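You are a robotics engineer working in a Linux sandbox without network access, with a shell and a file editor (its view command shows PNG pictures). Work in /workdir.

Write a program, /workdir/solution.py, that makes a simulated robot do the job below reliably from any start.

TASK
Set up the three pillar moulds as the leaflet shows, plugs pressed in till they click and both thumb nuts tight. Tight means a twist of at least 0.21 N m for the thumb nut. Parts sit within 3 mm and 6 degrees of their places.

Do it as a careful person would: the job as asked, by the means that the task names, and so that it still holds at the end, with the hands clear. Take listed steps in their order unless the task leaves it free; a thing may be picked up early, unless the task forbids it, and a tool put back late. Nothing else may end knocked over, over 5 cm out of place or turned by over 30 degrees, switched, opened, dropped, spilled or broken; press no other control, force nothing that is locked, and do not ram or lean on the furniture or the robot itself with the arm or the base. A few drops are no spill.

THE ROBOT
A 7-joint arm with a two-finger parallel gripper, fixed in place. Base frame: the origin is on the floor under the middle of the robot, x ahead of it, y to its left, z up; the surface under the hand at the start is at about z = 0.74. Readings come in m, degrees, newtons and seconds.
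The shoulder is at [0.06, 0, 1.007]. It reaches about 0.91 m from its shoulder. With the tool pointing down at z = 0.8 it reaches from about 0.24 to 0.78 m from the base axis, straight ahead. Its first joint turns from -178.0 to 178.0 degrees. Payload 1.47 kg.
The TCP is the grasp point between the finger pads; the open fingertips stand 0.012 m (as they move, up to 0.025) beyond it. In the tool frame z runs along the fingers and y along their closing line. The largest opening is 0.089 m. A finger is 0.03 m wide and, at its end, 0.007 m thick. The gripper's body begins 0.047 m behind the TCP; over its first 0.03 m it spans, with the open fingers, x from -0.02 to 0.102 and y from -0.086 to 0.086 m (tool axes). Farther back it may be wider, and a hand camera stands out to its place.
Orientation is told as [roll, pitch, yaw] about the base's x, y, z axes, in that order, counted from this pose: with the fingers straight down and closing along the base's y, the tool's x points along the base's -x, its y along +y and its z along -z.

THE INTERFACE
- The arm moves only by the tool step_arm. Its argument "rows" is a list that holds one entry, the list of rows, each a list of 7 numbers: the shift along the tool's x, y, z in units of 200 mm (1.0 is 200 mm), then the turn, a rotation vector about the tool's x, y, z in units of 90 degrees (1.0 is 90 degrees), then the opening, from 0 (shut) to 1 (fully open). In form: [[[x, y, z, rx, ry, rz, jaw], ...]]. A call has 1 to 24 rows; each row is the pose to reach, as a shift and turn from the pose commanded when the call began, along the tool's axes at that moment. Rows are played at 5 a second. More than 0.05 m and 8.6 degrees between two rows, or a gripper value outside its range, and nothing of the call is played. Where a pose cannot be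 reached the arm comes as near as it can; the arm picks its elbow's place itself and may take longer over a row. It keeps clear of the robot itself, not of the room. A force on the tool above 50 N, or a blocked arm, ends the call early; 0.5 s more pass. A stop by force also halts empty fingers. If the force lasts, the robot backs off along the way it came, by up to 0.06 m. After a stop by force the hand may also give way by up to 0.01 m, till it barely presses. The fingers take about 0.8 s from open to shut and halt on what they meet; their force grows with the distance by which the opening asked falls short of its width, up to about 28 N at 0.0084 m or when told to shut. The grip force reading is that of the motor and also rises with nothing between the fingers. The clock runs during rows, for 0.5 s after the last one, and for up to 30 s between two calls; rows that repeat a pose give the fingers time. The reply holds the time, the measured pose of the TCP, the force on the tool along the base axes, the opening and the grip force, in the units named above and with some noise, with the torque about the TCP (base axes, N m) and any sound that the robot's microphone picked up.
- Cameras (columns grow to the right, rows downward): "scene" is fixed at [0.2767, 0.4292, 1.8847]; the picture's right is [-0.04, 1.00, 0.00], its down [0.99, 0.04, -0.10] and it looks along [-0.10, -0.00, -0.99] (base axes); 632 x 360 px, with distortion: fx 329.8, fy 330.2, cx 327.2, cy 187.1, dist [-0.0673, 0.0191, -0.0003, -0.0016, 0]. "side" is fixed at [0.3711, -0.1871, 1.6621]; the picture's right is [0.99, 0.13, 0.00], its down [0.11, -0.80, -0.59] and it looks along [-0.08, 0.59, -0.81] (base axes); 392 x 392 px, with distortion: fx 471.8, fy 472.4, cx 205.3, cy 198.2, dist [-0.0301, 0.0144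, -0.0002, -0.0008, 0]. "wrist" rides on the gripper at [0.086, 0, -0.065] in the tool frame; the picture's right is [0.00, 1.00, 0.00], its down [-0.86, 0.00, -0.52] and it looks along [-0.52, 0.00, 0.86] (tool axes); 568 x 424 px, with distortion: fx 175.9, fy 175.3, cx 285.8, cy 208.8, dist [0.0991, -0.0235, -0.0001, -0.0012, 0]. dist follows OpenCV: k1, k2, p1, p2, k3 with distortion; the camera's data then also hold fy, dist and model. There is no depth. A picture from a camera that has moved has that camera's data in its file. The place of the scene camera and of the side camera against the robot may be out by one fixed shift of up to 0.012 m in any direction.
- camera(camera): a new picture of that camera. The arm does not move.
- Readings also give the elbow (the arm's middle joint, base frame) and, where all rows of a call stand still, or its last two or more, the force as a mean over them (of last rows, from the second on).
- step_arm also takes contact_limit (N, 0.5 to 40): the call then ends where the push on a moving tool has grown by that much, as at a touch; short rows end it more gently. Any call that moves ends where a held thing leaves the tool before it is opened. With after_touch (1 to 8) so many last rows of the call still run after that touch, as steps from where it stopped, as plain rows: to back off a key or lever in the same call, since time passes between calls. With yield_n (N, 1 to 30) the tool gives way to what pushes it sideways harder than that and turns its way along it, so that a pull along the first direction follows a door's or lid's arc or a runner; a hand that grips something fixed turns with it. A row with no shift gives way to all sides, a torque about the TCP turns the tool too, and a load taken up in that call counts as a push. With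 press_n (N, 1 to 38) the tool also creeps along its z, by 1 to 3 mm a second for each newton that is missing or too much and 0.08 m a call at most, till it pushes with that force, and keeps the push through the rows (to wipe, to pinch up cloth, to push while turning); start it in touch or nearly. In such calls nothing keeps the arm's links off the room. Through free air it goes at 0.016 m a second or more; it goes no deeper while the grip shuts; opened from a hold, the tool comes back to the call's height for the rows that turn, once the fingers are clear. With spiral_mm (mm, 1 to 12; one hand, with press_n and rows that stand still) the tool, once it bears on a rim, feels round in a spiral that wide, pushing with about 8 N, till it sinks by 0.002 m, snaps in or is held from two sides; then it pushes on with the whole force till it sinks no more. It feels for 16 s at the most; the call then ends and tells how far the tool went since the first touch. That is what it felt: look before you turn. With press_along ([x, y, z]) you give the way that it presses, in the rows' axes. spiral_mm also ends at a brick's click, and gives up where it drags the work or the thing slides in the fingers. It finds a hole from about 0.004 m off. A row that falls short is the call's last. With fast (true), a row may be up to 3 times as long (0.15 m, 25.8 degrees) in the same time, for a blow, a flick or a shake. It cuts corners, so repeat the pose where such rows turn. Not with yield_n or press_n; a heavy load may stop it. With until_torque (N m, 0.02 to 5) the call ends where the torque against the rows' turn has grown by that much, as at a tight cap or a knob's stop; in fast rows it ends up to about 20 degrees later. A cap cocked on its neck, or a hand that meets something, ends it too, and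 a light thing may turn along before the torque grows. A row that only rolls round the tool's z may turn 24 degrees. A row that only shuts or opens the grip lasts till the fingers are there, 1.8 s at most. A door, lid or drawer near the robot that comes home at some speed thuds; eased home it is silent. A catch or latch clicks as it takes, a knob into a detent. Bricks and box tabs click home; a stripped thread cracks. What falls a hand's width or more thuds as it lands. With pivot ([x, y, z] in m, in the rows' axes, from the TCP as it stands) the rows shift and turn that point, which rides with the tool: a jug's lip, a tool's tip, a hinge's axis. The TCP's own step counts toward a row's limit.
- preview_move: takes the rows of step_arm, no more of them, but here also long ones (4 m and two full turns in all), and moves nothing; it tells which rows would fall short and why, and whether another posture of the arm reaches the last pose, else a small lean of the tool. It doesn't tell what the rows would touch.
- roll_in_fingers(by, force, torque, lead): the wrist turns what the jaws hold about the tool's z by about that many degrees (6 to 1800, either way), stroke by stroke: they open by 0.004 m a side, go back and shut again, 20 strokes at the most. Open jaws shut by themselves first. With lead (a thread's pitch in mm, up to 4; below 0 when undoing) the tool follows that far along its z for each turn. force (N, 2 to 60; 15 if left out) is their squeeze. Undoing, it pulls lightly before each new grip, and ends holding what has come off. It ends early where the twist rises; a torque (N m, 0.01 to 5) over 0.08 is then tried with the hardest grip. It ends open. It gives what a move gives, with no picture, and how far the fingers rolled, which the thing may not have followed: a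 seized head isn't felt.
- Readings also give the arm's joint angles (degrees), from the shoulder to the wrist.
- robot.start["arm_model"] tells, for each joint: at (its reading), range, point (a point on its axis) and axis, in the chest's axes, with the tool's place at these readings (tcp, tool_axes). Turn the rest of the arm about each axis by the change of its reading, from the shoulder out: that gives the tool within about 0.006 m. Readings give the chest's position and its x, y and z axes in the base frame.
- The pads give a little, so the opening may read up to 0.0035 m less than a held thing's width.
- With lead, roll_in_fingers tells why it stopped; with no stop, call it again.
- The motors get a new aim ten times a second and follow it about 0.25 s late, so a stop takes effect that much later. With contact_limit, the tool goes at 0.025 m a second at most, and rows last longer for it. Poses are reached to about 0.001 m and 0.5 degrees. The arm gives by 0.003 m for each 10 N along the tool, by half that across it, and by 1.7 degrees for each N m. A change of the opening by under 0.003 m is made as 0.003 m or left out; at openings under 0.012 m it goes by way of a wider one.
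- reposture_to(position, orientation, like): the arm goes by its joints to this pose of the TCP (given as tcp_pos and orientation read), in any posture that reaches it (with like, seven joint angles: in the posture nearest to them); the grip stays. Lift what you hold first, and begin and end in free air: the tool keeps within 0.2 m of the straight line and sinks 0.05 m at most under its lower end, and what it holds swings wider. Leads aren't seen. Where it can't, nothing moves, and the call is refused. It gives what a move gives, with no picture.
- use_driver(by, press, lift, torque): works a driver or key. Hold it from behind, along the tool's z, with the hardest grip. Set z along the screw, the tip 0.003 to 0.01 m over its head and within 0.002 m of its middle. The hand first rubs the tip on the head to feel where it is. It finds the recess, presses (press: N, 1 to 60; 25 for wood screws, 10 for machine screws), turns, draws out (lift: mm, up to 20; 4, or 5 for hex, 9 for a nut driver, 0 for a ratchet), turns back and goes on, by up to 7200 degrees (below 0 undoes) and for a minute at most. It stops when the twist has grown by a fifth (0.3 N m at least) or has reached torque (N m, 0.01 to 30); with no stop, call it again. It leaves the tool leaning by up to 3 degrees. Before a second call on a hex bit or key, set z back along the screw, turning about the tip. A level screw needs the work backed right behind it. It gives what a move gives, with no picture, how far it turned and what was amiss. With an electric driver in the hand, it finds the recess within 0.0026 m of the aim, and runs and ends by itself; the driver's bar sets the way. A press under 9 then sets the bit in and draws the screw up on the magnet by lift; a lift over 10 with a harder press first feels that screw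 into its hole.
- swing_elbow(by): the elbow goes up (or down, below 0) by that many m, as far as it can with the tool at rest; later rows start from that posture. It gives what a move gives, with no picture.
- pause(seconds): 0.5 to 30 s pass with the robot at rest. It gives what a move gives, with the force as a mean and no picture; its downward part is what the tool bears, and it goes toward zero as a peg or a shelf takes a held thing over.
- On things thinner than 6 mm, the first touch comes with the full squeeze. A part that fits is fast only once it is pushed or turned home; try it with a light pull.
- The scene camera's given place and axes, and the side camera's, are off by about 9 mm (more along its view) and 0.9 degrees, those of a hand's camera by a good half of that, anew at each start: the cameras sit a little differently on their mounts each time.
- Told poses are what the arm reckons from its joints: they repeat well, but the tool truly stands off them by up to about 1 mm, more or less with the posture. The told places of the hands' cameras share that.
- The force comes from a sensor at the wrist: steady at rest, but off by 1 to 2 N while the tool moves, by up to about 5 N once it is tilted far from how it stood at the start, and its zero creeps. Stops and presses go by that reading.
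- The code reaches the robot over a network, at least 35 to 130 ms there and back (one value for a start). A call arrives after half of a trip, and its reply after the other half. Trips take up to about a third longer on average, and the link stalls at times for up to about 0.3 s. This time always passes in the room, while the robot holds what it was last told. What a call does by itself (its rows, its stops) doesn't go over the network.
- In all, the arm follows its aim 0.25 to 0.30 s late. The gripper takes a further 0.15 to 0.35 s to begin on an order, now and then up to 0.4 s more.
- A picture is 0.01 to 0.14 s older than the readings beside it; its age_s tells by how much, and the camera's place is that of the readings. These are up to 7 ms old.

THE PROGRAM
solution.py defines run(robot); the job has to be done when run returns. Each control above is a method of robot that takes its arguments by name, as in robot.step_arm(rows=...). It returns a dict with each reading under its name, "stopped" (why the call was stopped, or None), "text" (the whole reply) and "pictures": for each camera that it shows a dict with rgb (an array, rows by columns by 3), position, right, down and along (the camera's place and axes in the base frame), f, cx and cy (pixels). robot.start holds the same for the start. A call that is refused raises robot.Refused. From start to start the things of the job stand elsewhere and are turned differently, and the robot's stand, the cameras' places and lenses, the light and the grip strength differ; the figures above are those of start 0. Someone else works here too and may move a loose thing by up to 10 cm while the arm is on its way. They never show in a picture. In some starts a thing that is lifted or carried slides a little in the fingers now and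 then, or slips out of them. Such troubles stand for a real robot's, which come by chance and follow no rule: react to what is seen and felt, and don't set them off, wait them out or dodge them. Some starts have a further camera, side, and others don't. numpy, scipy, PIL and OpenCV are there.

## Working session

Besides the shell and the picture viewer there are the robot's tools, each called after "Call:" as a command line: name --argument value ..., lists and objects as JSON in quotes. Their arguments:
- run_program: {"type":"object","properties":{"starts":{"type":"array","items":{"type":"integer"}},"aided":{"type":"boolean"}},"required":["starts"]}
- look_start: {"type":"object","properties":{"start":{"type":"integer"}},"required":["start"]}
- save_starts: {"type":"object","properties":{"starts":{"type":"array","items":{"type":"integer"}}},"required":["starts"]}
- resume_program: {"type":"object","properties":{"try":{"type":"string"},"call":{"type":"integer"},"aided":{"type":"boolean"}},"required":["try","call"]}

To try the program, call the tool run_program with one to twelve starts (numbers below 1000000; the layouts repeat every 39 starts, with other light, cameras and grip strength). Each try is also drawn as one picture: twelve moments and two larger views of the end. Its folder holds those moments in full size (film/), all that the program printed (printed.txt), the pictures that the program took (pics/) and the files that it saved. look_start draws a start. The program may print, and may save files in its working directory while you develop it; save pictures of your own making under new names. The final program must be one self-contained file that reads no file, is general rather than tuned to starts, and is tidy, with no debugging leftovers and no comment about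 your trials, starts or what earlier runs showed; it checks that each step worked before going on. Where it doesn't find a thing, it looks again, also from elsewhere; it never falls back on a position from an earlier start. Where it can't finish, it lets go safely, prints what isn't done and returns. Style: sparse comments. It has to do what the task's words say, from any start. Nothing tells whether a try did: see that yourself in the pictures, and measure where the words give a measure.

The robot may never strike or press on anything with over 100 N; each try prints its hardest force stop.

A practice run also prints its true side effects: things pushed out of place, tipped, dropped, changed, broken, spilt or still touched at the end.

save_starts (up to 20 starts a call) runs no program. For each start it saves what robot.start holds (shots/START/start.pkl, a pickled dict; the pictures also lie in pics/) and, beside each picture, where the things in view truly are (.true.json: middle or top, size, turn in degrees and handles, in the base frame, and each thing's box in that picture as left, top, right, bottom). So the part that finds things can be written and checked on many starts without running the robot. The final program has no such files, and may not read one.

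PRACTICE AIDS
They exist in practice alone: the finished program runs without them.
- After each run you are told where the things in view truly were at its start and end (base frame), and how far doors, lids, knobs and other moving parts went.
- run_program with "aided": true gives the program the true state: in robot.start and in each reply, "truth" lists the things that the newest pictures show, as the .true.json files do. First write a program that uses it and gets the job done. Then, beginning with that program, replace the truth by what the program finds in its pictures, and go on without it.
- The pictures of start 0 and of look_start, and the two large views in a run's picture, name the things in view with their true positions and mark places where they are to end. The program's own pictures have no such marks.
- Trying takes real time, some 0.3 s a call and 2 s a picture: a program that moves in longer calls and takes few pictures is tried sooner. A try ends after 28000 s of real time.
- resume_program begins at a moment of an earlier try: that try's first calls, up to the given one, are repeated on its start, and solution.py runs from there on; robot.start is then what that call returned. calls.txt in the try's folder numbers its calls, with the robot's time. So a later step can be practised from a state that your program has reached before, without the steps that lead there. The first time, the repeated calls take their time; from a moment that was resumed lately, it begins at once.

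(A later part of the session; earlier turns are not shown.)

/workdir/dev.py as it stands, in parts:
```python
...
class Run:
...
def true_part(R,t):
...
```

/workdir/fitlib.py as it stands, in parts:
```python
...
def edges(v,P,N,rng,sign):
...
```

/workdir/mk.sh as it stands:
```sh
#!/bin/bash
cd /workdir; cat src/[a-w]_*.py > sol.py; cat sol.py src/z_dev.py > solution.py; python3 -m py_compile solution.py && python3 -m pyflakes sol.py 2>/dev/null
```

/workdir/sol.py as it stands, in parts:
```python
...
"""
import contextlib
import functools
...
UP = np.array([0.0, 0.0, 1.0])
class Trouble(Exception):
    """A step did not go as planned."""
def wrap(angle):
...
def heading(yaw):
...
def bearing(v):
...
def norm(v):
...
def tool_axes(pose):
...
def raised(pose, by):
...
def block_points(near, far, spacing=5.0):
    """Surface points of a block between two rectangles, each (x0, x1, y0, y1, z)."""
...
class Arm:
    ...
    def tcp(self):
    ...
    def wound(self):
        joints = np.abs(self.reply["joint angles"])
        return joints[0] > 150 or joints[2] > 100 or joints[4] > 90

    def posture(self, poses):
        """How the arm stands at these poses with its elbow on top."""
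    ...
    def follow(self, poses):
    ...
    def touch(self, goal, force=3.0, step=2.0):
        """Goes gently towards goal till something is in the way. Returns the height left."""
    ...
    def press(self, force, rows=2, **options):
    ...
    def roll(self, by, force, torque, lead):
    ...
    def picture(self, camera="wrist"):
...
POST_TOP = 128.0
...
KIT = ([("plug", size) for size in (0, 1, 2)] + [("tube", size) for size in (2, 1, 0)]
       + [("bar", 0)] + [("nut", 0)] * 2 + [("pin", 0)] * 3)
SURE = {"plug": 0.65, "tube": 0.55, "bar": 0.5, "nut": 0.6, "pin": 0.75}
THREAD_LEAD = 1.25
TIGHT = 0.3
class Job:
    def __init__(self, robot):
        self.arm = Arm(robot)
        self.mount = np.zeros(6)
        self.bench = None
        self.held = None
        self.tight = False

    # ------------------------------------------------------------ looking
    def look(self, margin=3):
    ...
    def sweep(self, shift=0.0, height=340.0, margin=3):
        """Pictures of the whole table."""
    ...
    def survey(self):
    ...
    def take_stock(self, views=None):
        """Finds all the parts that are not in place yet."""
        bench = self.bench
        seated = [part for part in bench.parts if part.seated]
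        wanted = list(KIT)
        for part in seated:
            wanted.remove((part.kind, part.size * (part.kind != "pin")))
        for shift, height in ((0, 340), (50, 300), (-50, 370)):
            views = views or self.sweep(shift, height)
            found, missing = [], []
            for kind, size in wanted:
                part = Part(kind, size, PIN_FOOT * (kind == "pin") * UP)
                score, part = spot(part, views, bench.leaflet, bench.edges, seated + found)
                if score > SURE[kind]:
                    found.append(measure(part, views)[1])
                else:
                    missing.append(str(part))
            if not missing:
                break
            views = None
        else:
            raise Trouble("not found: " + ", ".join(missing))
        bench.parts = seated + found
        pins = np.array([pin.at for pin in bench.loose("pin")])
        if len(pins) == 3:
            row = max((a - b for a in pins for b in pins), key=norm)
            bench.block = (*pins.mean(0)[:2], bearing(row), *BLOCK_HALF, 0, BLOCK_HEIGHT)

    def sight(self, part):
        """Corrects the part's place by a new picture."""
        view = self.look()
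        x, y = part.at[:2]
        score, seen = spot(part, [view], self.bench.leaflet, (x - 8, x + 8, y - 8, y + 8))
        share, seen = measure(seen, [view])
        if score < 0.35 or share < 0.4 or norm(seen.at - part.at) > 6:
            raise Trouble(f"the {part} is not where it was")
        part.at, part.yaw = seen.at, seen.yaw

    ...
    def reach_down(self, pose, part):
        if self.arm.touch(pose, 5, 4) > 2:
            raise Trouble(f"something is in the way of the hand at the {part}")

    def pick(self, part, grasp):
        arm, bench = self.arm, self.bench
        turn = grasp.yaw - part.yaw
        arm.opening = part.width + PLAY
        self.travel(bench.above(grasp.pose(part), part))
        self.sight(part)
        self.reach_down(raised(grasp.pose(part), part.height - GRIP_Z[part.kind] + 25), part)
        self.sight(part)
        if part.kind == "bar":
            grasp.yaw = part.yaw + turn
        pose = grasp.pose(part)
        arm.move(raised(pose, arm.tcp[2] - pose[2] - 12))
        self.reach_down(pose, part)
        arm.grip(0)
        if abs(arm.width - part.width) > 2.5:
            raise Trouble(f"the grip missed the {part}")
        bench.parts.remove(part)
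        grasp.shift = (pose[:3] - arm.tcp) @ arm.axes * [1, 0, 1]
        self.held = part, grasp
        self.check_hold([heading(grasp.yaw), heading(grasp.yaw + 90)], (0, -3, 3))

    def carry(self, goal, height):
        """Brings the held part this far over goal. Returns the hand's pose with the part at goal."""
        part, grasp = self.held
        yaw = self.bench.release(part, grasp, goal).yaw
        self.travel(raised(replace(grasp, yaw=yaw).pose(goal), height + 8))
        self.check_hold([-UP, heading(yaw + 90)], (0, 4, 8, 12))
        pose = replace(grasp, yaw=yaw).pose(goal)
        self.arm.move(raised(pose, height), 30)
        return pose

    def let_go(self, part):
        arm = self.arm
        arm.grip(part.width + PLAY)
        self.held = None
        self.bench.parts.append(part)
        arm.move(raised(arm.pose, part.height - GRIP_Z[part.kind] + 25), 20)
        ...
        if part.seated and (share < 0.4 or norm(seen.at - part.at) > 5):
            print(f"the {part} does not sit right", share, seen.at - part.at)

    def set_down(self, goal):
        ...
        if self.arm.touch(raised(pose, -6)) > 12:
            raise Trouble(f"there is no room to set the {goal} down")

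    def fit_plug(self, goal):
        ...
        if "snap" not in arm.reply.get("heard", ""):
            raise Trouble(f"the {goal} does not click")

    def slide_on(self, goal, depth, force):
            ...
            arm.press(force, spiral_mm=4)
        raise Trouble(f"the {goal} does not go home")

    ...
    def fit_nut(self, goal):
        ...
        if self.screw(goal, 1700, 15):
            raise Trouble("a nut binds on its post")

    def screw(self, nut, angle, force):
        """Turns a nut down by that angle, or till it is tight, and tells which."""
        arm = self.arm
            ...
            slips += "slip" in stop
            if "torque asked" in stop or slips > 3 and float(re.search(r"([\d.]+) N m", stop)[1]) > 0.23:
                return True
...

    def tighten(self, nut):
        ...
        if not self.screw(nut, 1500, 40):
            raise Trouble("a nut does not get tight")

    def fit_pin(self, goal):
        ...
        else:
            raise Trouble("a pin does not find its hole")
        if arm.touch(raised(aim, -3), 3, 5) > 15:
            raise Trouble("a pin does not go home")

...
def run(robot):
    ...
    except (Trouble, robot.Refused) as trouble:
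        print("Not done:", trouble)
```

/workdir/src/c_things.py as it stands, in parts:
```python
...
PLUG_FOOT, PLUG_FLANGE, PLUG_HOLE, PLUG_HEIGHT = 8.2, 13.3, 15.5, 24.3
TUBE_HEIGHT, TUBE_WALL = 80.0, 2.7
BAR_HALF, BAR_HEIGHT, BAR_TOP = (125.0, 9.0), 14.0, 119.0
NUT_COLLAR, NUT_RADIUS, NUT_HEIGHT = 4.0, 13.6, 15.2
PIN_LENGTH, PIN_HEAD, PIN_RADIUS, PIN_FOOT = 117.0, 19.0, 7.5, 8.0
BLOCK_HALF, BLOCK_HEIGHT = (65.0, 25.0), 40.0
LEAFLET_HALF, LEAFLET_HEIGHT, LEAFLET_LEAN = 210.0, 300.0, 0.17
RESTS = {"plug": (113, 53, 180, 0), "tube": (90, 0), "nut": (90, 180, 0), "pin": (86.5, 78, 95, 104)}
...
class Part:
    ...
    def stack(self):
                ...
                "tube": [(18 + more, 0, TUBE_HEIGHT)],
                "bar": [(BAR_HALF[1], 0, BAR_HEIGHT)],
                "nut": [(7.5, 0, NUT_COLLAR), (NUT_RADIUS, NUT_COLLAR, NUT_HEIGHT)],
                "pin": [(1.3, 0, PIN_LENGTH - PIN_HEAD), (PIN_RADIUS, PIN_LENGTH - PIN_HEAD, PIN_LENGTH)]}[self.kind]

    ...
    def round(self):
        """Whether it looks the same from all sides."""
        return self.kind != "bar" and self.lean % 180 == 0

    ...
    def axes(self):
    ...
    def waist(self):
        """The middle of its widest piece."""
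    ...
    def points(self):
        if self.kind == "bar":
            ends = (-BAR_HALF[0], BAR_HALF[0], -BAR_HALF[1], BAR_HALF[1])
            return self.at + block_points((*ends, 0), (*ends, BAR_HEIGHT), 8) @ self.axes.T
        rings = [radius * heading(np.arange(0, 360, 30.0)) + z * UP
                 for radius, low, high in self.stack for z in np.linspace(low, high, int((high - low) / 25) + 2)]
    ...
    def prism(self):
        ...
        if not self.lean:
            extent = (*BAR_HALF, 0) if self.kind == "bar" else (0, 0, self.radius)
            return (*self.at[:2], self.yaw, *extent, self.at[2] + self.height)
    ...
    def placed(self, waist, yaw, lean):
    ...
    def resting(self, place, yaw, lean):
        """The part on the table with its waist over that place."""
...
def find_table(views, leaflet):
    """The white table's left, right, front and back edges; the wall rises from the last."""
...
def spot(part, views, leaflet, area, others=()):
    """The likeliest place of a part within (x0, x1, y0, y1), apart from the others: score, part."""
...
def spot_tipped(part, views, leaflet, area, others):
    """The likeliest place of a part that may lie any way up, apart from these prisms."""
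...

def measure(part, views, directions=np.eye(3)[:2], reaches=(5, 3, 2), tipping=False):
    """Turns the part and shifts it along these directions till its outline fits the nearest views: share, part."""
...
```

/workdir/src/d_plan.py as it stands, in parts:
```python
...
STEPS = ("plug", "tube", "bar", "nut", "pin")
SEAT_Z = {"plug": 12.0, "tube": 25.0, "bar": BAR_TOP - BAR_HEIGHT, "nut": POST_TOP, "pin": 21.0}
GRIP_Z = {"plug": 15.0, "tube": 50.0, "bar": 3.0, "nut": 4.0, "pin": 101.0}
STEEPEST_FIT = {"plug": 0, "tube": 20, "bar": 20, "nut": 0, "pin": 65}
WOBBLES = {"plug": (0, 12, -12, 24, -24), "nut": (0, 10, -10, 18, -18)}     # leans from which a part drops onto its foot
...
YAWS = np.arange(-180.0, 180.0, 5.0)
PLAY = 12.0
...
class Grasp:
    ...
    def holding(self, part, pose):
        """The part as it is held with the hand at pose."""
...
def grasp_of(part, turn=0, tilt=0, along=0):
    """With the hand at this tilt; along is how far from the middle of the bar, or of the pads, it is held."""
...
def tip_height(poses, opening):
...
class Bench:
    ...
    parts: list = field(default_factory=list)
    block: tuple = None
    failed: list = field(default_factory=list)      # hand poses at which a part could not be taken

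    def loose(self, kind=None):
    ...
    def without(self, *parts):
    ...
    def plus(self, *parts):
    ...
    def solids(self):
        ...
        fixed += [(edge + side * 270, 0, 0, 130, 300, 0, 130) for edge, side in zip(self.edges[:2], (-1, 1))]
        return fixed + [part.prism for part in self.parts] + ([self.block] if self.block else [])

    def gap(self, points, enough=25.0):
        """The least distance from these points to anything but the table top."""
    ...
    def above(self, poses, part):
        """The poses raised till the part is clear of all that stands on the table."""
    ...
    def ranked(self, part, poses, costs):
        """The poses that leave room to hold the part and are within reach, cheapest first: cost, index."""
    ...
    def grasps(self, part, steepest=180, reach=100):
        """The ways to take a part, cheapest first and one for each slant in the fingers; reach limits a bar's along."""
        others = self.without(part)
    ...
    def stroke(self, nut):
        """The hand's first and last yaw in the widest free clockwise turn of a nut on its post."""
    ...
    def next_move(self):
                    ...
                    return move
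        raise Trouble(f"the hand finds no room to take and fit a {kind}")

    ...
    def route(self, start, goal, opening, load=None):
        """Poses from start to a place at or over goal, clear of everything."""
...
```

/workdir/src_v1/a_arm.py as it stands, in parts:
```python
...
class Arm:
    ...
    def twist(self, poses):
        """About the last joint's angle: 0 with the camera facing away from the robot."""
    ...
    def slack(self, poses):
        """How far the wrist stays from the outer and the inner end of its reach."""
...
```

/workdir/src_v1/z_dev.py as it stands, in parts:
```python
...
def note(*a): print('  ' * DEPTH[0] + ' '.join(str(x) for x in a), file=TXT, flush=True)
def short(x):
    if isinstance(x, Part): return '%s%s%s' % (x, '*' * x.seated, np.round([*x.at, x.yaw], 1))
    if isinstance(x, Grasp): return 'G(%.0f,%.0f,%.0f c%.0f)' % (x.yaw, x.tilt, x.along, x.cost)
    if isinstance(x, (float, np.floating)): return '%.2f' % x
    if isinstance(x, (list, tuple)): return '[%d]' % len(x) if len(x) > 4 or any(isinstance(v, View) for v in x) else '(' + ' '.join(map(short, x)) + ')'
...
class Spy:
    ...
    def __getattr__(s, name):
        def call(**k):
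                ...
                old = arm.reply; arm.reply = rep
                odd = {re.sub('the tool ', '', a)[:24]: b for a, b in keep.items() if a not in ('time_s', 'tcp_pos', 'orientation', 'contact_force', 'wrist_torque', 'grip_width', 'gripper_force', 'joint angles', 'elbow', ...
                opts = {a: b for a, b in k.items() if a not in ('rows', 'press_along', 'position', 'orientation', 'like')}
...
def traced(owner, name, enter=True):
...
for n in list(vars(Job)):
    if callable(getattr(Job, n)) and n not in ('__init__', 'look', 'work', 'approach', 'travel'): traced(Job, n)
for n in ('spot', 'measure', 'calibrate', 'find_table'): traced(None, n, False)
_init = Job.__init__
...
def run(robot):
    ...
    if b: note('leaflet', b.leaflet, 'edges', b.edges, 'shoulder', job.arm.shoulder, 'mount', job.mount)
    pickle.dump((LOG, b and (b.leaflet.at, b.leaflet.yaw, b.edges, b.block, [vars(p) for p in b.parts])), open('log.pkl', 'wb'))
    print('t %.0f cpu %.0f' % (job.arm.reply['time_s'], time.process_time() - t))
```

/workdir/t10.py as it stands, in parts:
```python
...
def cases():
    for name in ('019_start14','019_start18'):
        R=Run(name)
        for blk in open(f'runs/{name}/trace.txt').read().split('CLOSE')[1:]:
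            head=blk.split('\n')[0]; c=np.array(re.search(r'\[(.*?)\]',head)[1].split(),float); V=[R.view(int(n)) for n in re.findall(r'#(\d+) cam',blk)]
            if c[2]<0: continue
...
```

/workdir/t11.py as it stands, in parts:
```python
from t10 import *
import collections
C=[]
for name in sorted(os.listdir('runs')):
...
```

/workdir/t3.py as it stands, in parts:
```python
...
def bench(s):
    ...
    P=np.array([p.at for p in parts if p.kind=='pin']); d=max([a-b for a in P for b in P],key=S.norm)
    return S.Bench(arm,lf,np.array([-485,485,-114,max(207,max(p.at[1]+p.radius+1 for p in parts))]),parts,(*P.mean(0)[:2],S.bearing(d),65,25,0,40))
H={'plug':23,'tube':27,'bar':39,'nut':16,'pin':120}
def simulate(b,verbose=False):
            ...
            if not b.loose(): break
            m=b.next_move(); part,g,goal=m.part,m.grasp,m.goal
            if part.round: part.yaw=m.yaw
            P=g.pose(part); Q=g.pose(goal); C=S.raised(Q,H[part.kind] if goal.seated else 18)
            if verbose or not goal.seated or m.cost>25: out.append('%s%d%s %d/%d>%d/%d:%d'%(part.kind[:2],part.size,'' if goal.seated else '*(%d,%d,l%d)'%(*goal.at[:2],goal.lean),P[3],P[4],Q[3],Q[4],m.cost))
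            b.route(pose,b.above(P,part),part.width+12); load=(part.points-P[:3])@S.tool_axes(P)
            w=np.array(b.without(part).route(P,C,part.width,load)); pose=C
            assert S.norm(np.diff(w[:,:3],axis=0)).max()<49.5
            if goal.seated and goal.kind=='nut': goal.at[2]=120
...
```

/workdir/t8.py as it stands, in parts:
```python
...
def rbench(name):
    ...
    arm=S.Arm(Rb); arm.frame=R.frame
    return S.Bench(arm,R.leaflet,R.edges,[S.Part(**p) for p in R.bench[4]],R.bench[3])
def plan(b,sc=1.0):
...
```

```bash
cd /workdir; python3 - <<'E'
p='src/c_things.py'; s=open(p).read()
s=s.replace("BAR_HALF, BAR_HEIGHT, BAR_TOP = (125.0, 9.0), 14.0, 119.0","BAR_HEIGHT, BAR_TOP = 14.0, 119.0")
s=s.replace("BLOCK_HALF, BLOCK_HEIGHT = (65.0, 25.0), 40.0",'BLOCK_HEIGHT = 40.0\nBOXES = {"bar": (125.0, 9.0), "block": (65.0, 25.0)}')
s=s.replace('''                "bar": [(BAR_HALF[1], 0, BAR_HEIGHT)],
''','''                "bar": [(BOXES["bar"][1], 0, BAR_HEIGHT)],
                "block": [(BOXES["block"][1], 0, BLOCK_HEIGHT)],
''')
s=s.replace('return self.kind != "bar" and self.lean % 180 == 0','return self.kind not in BOXES and self.lean % 180 == 0')
s=s.replace('''        if self.kind == "bar":
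            ends = (-BAR_HALF[0], BAR_HALF[0], -BAR_HALF[1], BAR_HALF[1])
            return self.at + block_points((*ends, 0), (*ends, BAR_HEIGHT), 8) @ self.axes.T
''','''        if self.kind in BOXES:
            ends = np.outer(BOXES[self.kind], [-1, 1]).ravel()
            return self.at + block_points((*ends, 0), (*ends, self.height), 8) @ self.axes.T
''')
s=s.replace('(*BAR_HALF, 0) if self.kind == "bar" else','(*BOXES[self.kind], 0) if self.kind in BOXES else')
s=s.replace('''def measure(part, views''','''def around(part, reach):
    x, y = part.at[:2]
    return x - reach, x + reach, y - reach, y + reach


def measure(part, views''')
open(p,'w').write(s)

p='src/d_plan.py'; s=open(p).read()
s=s.replace('"bar": 3.0, "nut": 4.0, "pin": 101.0}','"bar": 3.0, "nut": 4.0, "pin": 101.0, "block": 18.0}')
s=s.replace("    block: tuple = None\n","")
s=s.replace(" + ([self.block] if self.block else [])","")
s=s.replace('''reach limits a bar's along."""''','''reach limits along."""').replace('if part.kind == "bar" else [0]','if part.kind in BOXES else [0]')
s=s.replace('''    def next_move(self):''','''    def block_aside(self, kind):
        """A short slide of the pin block, pins and all, that frees a part of this kind."""
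        block = next(part for part in self.parts if part.kind == "block")
        pins = [pin for pin in self.loose("pin") if not pin.tipped]
        rest = self.without(block, *pins)
        for way in BLOCK_SLIDE * heading(np.array([-90.0, -45, -135, 0, 180, 90])):
            goal = replace(block, at=block.at + way)
            then = rest.plus(*[replace(pin, at=pin.at + way) for pin in pins])
            if (rest.gap(goal.points) > 8 and goal.points[:, 1].min() > self.edges[2] + 10
                    and any(map(then.plus(goal).clearing, self.loose(kind)))):
                for move in self.grasps(block, reach=60):
                    if next(then.ranked(goal, move.grasp.pose(goal)[None], 0), None):
                        return replace(move, goal=goal)
        return None

    def next_move(self):''')
s=s.replace('''        raise Trouble(f"the hand finds no room to take and fit a {kind}")
''','''        return None if self.block_moved else self.block_aside(kind)
''')
s=s.replace("could not be taken\n","could not be taken\n    block_moved: bool = False\n")
s=s.replace("WALL_GAP = 6.0","WALL_GAP = 6.0\nBLOCK_SLIDE = 35.0")
s=s.replace('''@dataclass
class Bench:''','''def hovering(pose, part):
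    """The pose raised till the fingertips are just clear of the part."""
    return raised(pose, part.top + 25 - tip_height(pose, part.width))


@dataclass
class Bench:''')
open(p,'w').write(s)

p='src/a_arm.py'; s=open(p).read()
s=s.replace('''    def unwind(self, pose):''','''    def lift_elbow(self):
        if abs(self.reply["joint angles"][2]) > 20:
            with contextlib.suppress(self.robot.Refused):
                self.reply = self.robot.swing_elbow(by=0.2)

    def unwind(self, pose):''')
s=s.replace("joints[0] > 150 or joints[2] > 100 or joints[4] > 90","joints[0] > 150 or joints[2] > 75 or joints[4] > 100")
open(p,'w').write(s)

p='src/e_job.py'; s=open(p).read()
s=s[:s.index('    def take_stock(')]
s=s.replace("arm.twist(arm.pose)","arm.posture(arm.pose).twist").replace("arm.slack(pose)","arm.posture(pose).slack")
s=s.replace("find_table(views, leaflet)[0])","find_table(views, leaflet))")
s=s.replace("        self.held = None\n        self.tight","        self.held = None        # the move whose part is in the fingers\n        self.tight")
s+='''    def missing(self):
        wanted = list(KIT)
        for part in self.bench.parts:
            if part.kind in STEPS:
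                wanted.remove((part.kind, part.size))
        return [Part(kind, size, PIN_FOOT * (kind == "pin") * UP) for kind, size in wanted]

    def take_stock(self, views=None):
        """Finds all the parts that are not in place yet. Any that have moved may be tipped over."""
        bench = self.bench
        untouched = not bench.parts
        for shift, height in ((0, 340), (50, 300), (-50, 370)):
            views = views or self.sweep(shift, height)
            if not shift:
                bench.parts = [part for part in bench.parts if part.seated or not part.tipped
                               and spot(part, views, bench.leaflet, around(part, 3))[0] > SURE[part.kind]]
            doubtful = []
            for part in self.missing():
                score, part = spot(part, views, bench.leaflet, bench.edges, bench.parts)
                if score > SURE[part.kind]:
                    bench.parts.append(measure(part, views)[1])
                    doubtful += bench.parts[-1:] * (part.kind in WOBBLES and not untouched)
            self.place_block()
            for part in doubtful:
                bench.parts.remove(part)
                self.examine(part, part.at)
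            for part in self.missing():
                if part.kind in RESTS and (shift or not untouched):
                    self.search(part, views)
            if not self.missing():
                return
            views = None
        raise Trouble("not found: " + ", ".join(map(str, self.missing())))

    def place_block(self):
        """The pin block is known by the three pins that stand in it."""
        bench = self.bench
        pins = np.array([pin.at for pin in bench.loose("pin") if not pin.tipped])
        if len(pins) == 3:
            row = max((a - b for a in pins for b in pins), key=norm)
            bench.parts = [part for part in bench.parts if part.kind != "block"]
            bench.parts.append(Part("block", 0, pins.mean(0) * [1, 1, 0], bearing(row), seated=True))

    def search(self, part, views):
        bench = self.bench
        taken = bench.solids()[(part.kind in WOBBLES) * 5:]
        for _ in range(3):
            place = spot_tipped(part, views, bench.leaflet, bench.edges, taken)
            if self.examine(part, place):
                return
            taken.append((*place[:2], 0, 0, 0, 20, 0))

    def look_round(self, part):
        """Close pictures of a part from three sides."""
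        arm, bench = self.arm, self.bench
        arm.opening = part.width + PLAY
        height = max(part.top, 2 * part.radius) + 25
        options = np.array(list(itertools.product(YAWS[::2], (0, 15, -15, 30, 45), (0, 30, 60, 100))), float)
        poses = np.column_stack([np.zeros((len(options), 3)), options[:, :2]])
        poses[:, :3] = [*part.waist[:2], height] + options[:, 2:] * UP - 25 * tool_axes(poses)[..., 2]
        costs = abs(options[:, 1]) + options[:, 2]
        views = []
        for _ in range(3):
            for _, k in itertools.islice(bench.ranked(part, poses, costs), 1):
                self.travel(poses[k])
                arm.touch(poses[k], 5, 4)
                views.append(self.look())
                costs = costs + np.maximum(0, 100 - abs(wrap(poses[:, 3] - poses[k, 3])))
        return views

    def examine(self, part, place):
        """Looks whether the part is at that place, and which way up."""
        views = self.look_round(part.resting(place, 0, RESTS[part.kind][0] * (part.kind == "pin")))
        if part.kind == "tube":
            place = spot_tipped(part, views, self.bench.leaflet, around(replace(part, at=place), 30), [])
        share, part = recognise(part, place, views)
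        if share > 0.5:
            self.bench.parts.append(part)
        return share > 0.5

    def sight(self, part):
        """Corrects the part's place by a new picture."""
        view = self.look()
        score, seen = (0.6, part) if part.tipped else spot(part, [view], self.bench.leaflet, around(part, 8))
        share, seen = measure(seen, [view])
        if score + share < 0.95 or norm(seen.waist - part.waist) > 6:
            raise Trouble(f"the {part} is not where it was")
        part.at, part.yaw = seen.at, seen.yaw

    def in_hand(self):
        return self.held.grasp.holding(self.held.part, self.arm.pose)

    def check_hold(self, way, guesses):
        """Sees how far the held part sits off its place in the fingers along that way."""
        arm, grasp, expected = self.arm, self.held.grasp, self.in_hand()
        if expected.kind == "pin" or self.held.part.tipped:
            return
        views = [self.look(1)]
        share, seen = max((measure(replace(expected, at=expected.at + guess * way), views, [way, arm.axes[:, 1]], (3, 2))
                           for guess in guesses), key=lambda fit: fit[0])
        if share > 0.45:
            grasp.offset = grasp.offset + (seen.waist - expected.waist) @ arm.axes * [1, 0, 1]

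    def check_slant(self):
        """Sees how a pin that was taken up from the table leans in the fingers."""
        views, expected = [self.look(1)], self.in_hand()
        share, seen = max((measure(expected.placed(expected.waist, expected.yaw, expected.lean + guess), views,
                                   [self.arm.axes[:, 1]], (3, 2), tipping=True) for guess in range(-8, 9, 2)),
                          key=lambda fit: fit[0])
        if share > 0.45:
            self.held.grasp.tilt -= (seen.lean - expected.lean) * np.cos(np.radians(self.held.grasp.turn))

    # ------------------------------------------------------------ moving things

    def travel(self, goal):
        arm = self.arm
        if not self.bench:
            return arm.move(goal)
        load = (self.in_hand().points - arm.tcp) @ arm.axes if self.held else None
        arm.follow(self.bench.route(arm.pose, goal, arm.opening or arm.width, load))
        arm.lift_elbow()

    def straighten(self):
        arm = self.arm
        azimuth = bearing(-arm.shoulder)
        pose = np.array([*(arm.shoulder + 300 * heading(azimuth))[:2], 400, azimuth, 0])
        self.travel(pose)
        arm.unwind(pose)

    def reach_down(self, pose, part):
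        if self.arm.touch(pose, 5, 4) > 2:
            raise Trouble(f"something is in the way of the hand at the {part}")

    def grip(self, part, pose):
        self.reach_down(pose, part)
        self.arm.grip(0)
        widths = [2 * radius for radius, _, _ in part.stack if radius > 5] if part.tipped else [part.width]
        if min(abs(self.arm.width - width) for width in widths) > 2.5:
            raise Trouble(f"the grip missed the {part}")

    def pick(self, move):
        arm, bench, part, grasp = self.arm, self.bench, move.part, move.grasp
        part.yaw = move.yaw
        arm.opening = part.width + PLAY
        bench.failed.append(grasp.pose(part))
        self.travel(bench.above(grasp.pose(part), part))
        self.sight(part)
        self.reach_down(hovering(grasp.pose(part), part), part)
        self.sight(part)
        pose = grasp.pose(part)
        arm.move(raised(pose, arm.tcp[2] - pose[2] - 12))
        self.grip(part, pose)
        bench.failed.pop()
        bench.parts.remove(part)
        grasp.offset = grasp.offset + (pose[:3] - arm.tcp) @ arm.axes * [1, 0, 1]
        self.held = move
        self.check_hold(heading(pose[3]), (0, -3, 3))

    def carry(self, goal, height):
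        """Brings the held part this far over goal. Returns the hand's pose with the part at goal."""
        def final():
            pose = self.held.grasp.pose(goal)
            return raised(pose, max(0, -tip_height(pose, goal.width)))

        self.travel(raised(final(), height + 8))
        self.check_hold(-UP, (0, 4, 8, 12))
        if goal.kind == "pin" and goal.seated and self.held.part.tipped:
            self.check_slant()
        self.arm.move(raised(final(), height), 30)
        return final()

    def release(self, part):
        arm = self.arm
        arm.grip(max(part.width, arm.width) + PLAY)
        self.held = None
        arm.move(hovering(arm.pose, part), 20)

    def confirm(self, part):
        """Looks whether a part stands where it was put."""
        arm = self.arm
        share, seen = measure(part, [self.look()], [UP, arm.axes[:, 1]], (4, 3, 2))
        if share < 0.35 or norm(seen.at - part.at) > 5:
            share, seen = measure(part, self.look_round(part), np.eye(3), (4, 3, 2))
        if share < 0.3 or norm(seen.at - part.at) > 5:
            self.bench.parts.remove(part)
            raise Trouble(f"the {part} does not sit right")

    def set_down(self, goal):
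        if goal.kind == "pin" and not goal.tipped:
            return self.fit_pin(goal, BLOCK_HEIGHT)
        pose = self.carry(goal, 12)
        if self.arm.touch(raised(pose, -8)) > 17:
            raise Trouble(f"there is no room to set the {goal} down")

    def slide_block(self, move):
        arm, block = self.arm, move.part
        pose = move.grasp.pose(block)
        arm.opening = block.width + PLAY + 6
        self.travel(self.bench.above(pose, block))
        self.grip(block, pose)
        self.bench.block_moved = True
        arm.touch(raised(move.grasp.pose(move.goal), 1), 10, 3)
        self.release(block)
        self.take_stock()

    # ------------------------------------------------------------ the steps of the leaflet

    def fit_plug(self, goal):
        arm = self.arm
        pose = self.carry(goal, 15)
        if arm.touch(raised(pose, -3), 4) > 6.5:
            arm.press(30, spiral_mm=4)
        for force in (25, 38, 38):
            if "snap" not in arm.reply.get("heard", ""):
                arm.press(force, 12)
        if "snap" not in arm.reply.get("heard", ""):
            raise Trouble(f"the {goal} does not click")

    def slide_on(self, goal, depth, force):
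        arm = self.arm
        pose = self.carry(goal, depth + 8)
        for _ in range(3):
            if arm.touch(np.r_[arm.tcp[:2], pose[2] - 4, pose[3:]]) < 7:
                return
            arm.press(force, spiral_mm=4)
        raise Trouble(f"the {goal} does not go home")

    def fit_tube(self, goal):
        self.slide_on(goal, PLUG_HEIGHT - PLUG_FLANGE, 12)

    def fit_bar(self, goal):
        self.slide_on(goal, POST_TOP - SEAT_Z["bar"], 10)

    def fit_nut(self, goal):
        arm = self.arm
        arm.touch(raised(self.carry(goal, 8), -6))
        arm.press(8, spiral_mm=3)
        goal.at[2] -= 2
        if self.screw(goal, 1700, 15):
            raise Trouble("a nut binds on its post")

    def screw(self, nut, angle, force):
        """Turns a nut down by that angle, or till it is tight, and tells which."""
        arm = self.arm
        first, last = self.bench.stroke(nut)
        slips = 0
        while angle > 10:
            if arm.opening:
                arm.move(grasp_of(nut).pose(nut, first))
            turned = arm.roll(min(angle, first - last), force, TIGHT, THREAD_LEAD)
            nut.at[2] = max(nut.at[2] - THREAD_LEAD * turned / 360, BAR_TOP)
            angle -= turned
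            stop = arm.reply["stopped"] or ""
            slips += "slip" in stop
            if "torque asked" in stop or slips > 3 and float(re.search(r"([\\d.]+) N m", stop)[1]) > 0.23:
                return True
            if stop and "slip" not in stop or slips > 6:
                raise Trouble(stop)
        return False

    def tighten(self, nut):
        arm = self.arm
        pose = grasp_of(nut).pose(nut, self.bench.stroke(nut)[0])
        arm.opening = nut.width + PLAY
        self.travel(raised(pose, 25))
        self.reach_down(pose, nut)
        if not self.screw(nut, 1500, 40):
            raise Trouble("a nut does not get tight")

    def fit_pin(self, goal, hole_top=BAR_TOP):
        """Feels for the hole with light touches, then lowers the pin through it."""
        arm = self.arm
        depth = hole_top - goal.at[2]
        pose = self.carry(goal, depth + 14)
        ahead, aside = heading(pose[3]), heading(pose[3] + 90)
        offsets = [1.2 * (i + j % 2 / 2) * ahead + j * aside for i in range(-7, 8) for j in range(-4, 5)]
        for offset in sorted(offsets, key=lambda offset: np.hypot(offset @ ahead, 2.2 * offset @ aside))[:70]:
            aim = pose + [*offset, 0, 0]
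            arm.move(np.r_[aim[:2], arm.tcp[2], aim[3:]])
            if arm.touch(raised(aim, depth - 8), 1.5, 1) < 2:
                break
            arm.move(raised(arm.pose, 3))
        else:
            raise Trouble("a pin does not find its hole")
        if arm.touch(raised(aim, -3), 3, 5) > 15:
            raise Trouble("a pin does not go home")

    # ------------------------------------------------------------ the whole job

    def transfer(self, move):
        goal = move.goal
        self.pick(move)
        fit = getattr(self, "fit_" + goal.kind) if goal.seated else self.set_down
        fit(goal)
        self.release(goal)
        if move.part.tipped and not goal.seated:
            return self.take_stock()
        self.bench.parts.append(goal)
        if goal.seated:
            self.confirm(goal)

    def step(self):
        bench = self.bench
        if self.arm.wound:
            self.straighten()
        if not self.tight and all(part.kind == "pin" for part in bench.loose()):
            first, second = (part for part in bench.parts if part.kind == "nut")
            for nut in (second, first, second):
                self.tighten(nut)
            self.tight = True
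        move = bench.next_move()
        if not move:
            raise Trouble("the hand finds no room for the next step")
        if move.part.kind == "block":
            return self.slide_block(move)
        self.transfer(move)

    def holds(self):
        return self.held and self.arm.opening == 0 and abs(self.arm.width - self.held.part.width) < 3

    def back_off(self):
        """Puts back what is still in the fingers and lifts the open hand."""
        arm = self.arm
        if self.holds():
            part = self.held.part
            with contextlib.suppress(Trouble):
                arm.move(raised(arm.pose, max(0, self.held.goal.top + 10 - self.in_hand().at[2])), 10)
                self.set_down(part)
        if self.holds():
            with contextlib.suppress(Trouble):
                arm.touch(raised(arm.pose, -self.in_hand().points[:, 2].min()), 3, 5)
        self.held = None
        arm.grip(max(arm.opening, arm.width + PLAY, 30))
        arm.move(raised(arm.pose, max(0, 190 - arm.tcp[2])), 30)

    def work(self):
        setbacks = 0
        for _ in range(45):
            try:
                if not self.bench:
                    self.survey()
                elif self.lost:
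                    self.straighten()
                    self.take_stock()
                self.lost = False
                if not self.bench.loose():
                    return
                self.step()
            except (Trouble, self.arm.robot.Refused) as trouble:
                print("Setback:", trouble)
                self.lost, setbacks = True, setbacks + 1
                self.back_off()
                if setbacks > 7:
                    return

    def undone(self):
        seated = [(part.kind, part.size) for part in (self.bench.parts if self.bench else []) if part.seated]
        left = collections.Counter(KIT) - collections.Counter(seated)
        return [f"fit the {Part(*item)}" for item in left.elements()] + ["tighten the nuts"] * (not self.tight)


def run(robot):
    job = Job(robot)
    try:
        job.work()
        if job.bench:
            job.straighten()
    except (Trouble, robot.Refused) as trouble:
        print("Stopped:", trouble)
    print("Not done: " + ", ".join(job.undone()) if job.undone() else "Done.")
'''
s=s.replace("        self.tight = False\n","        self.lost = False\n        self.tight = False\n",1)
open(p,'w').write(s)
p='src/a_arm.py'; s=open(p).read(); s=s.replace("import contextlib","import collections\nimport contextlib"); open(p,'w').write(s)

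p='src/z_dev.py'; s=open(p).read()
s=s.replace("    if isinstance(x, Grasp): return 'G(%.0f,%.0f,%.0f c%.0f)' % (x.yaw, x.tilt, x.along, x.cost)\n","    if isinstance(x, Move): return 'M(%s y%.0f g%.0f/%.0f c%.0f > %s)' % (short(x.part), x.yaw, x.grasp.turn, x.grasp.tilt, x.cost, short(x.goal))\n")
s=s.replace("np.round([*x.at, x.yaw], 1))","np.round([*x.at, x.yaw] + [x.lean] * (abs(x.lean) > 1), 1))")
s=s.replace("'approach', 'travel')","'approach', 'travel', 'in_hand', 'missing', 'holds', 'undone', 'step', 'place_block', 'reach_down')")
s=s.replace("for n in ('spot', 'measure', 'calibrate', 'find_table'): traced(None, n, False)","""for n in ('spot', 'measure', 'calibrate', 'find_table', 'spot_tipped'): traced(None, n, False)
_rec = recognise
def recognise(*a):
    global TXT
    keep, TXT = TXT, open('/dev/null', 'w'); r = _rec(*a); TXT = keep; note('= recognise', short(r)); return r""")
s=s.replace("b.edges, b.block,","b.edges, None,").replace("'stopped', 'mean force', 'truth')","'stopped', 'mean force', 'truth', 'stops so far')")
open(p,'w').write(s)
p='t3.py'; s=open(p).read()
s=s.replace("parts,(*P.mean(0)[:2],S.bearing(d),65,25,0,40))","parts+[S.Part('block',0,P.mean(0)*[1,1,0],S.bearing(d),seated=True)])")
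s=s.replace("m=b.next_move(); part","m=b.next_move()\n            if not m: raise S.Trouble('no room')\n            if m.part.kind=='block':\n                d=m.goal.at-m.part.at; out.append('BLOCK %s %s'%(d.round(),m.grasp.pose(m.part).round())); b=b.without(m.part).plus(m.goal); b.block_moved=True\n                for q in b.loose('pin'): q.at=q.at+d\n                continue\n            part")
open(p,'w').write(s)
p='t8.py'; s=open(p).read(); s=s.replace("[S.Part(**p) for p in R.bench[4]],R.bench[3])","[S.Part(**p) for p in R.bench[4]])"); open(p,'w').write(s)
E
./mk.sh; python3 t3.py 17 | cut -c1-300; python3 -m pyflakes sol.py; cat > t12.py <<'E'
from t10 import *
for name in ('019_start14','019_start18'):
    R=Run(name); txt=open(f'runs/{name}/trace.txt').read().split('SWEEP')[1].split('CLOSE')[0]
    V=[R.view(int(n)) for n in re.findall(r'#(\d+) cam',txt)]; T={}
    for n in [k for k in R.cams if k>=V[0].n]:
        for t in R.view(n).truth: T[t[0],tuple((t[1]/6).round())]=t
    T=list(T.values())
    class Rb: start=pickle.load(open('shots/14/start.pkl','rb'))
    b=S.Bench(S.Arm(Rb),R.leaflet,R.edges)
    def part_of(t):
        p=true_part(R,t)
        if p is None: return S.Part('block',0,t[1]*[1,1,0],S.wrap(t[2]['yaw']-R.frame.yaw)) if 'block' in t[0] else None
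        return p
    for t in T:
        p=part_of(t)
        if not p or t[2].get('tilt',0)<20 or t[1][2]<0 or p.kind=='block': continue
        oth=[q.prism if getattr(q,'tilt',0)<20 or q.tilt>170 else (*u[1][:2],0,0,0,{'tube':45,'pin':70}.get(q.kind,25),0) for u in T if S.norm(u[1]-t[1])>8 and (q:=part_of(u)) and not(q.kind=='pin'==p.kind and q.tilt>20)]
        t0=time.time(); pl=S.spot_tipped(p,V,R.leaflet,R.edges,b.solids()[(p.kind in S.WOBBLES)*5:]+oth)
        up=S.spot(S.Part(p.kind,p.size,8.*(p.kind=='pin')*S.UP),V,R.leaflet,S.around(S.replace(p,at=t[1]),50))[0]
        print(p,t[2]['tilt'],t[1].round(),'off %.0f'%S.norm((pl-t[1])[:2]),'upright score %.2f'%up,'%.1fs'%(time.time()-t0))
E
python3 t12.py
```

```text
17 nu0*(300,-59,l0) 65/40>135/40:74|FAIL the hand finds no room to ta[('nut', [275.0, 140.0], 0.0, 0), ('pin', [198.0, 40.0], 0.0, 0)] 19s  File "<stdin>", line 446
    '''
    ^
SyntaxError: unterminated triple-quoted string literal (detected at line 466)
python3.13: No module named pyflakes
Traceback (most recent call last):
  File "/workdir/t12.py", line 17, in <module>
    oth=[q.prism if getattr(q,'tilt',0)<20 or q.tilt>170 else (*u[1][:2],0,0,0,{'tube':45,'pin':70}.get(q.kind,25),0) for u in T if S.norm(u[1]-t[1])>8 and (q:=part_of(u)) and not(q.kind=='pin'==p.kind and q.tilt>20)]
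         ^^^^^^^
  File "/workdir/sol.py", line 612, in prism
    extent = (*BAR_HALF, 0) if self.kind == "bar" else (0, 0, self.radius)
                                                              ^^^^^^^^^^^
  File "/workdir/sol.py", line 579, in radius
    return max(self.stack)[0]
               ^^^^^^^^^^
  File "/workdir/sol.py", line 561, in stack
    return {"plug": [(12.7 + more, 0, PLUG_FOOT), (18.8 + more, PLUG_FOOT, PLUG_FLANGE),
           ~~~~~~~~~~~~~~~~~~~~~~~~~~~~~~~~~~~~~~~~~~~~~~~~~~~~~~~~~~~~~~~~~~~~~~~~~~~~~
KeyError: 'block'
```

```bash
cd /workdir; ls -la src; grep -c BOXES src/c_things.py src/d_plan.py; grep -c 'def examine' src/e_job.py; ls t12.py
```

```text
total 104
drwxr-xr-x  2 agent agent  4096 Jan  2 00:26 .
drwxr-xr-x 11 agent agent  4096 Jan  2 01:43 ..
-rw-r--r--  1 agent agent 11642 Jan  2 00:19 a_arm.py
-rw-r--r--  1 agent agent 11008 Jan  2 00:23 b_view.py
-rw-r--r--  1 agent agent 17379 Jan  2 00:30 c_things.py
-rw-r--r--  1 agent agent 17695 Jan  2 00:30 d_plan.py
-rw-r--r--  1 agent agent 13750 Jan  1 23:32 e_job.py
-rw-r--r--  1 agent agent  1927 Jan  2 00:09 x_drop.py
-rw-r--r--  1 agent agent  3209 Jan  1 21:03 x_survey.py
-rw-r--r--  1 agent agent  4497 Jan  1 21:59 z_dev.py
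src/c_things.py:0
src/d_plan.py:0
0
t12.py
```

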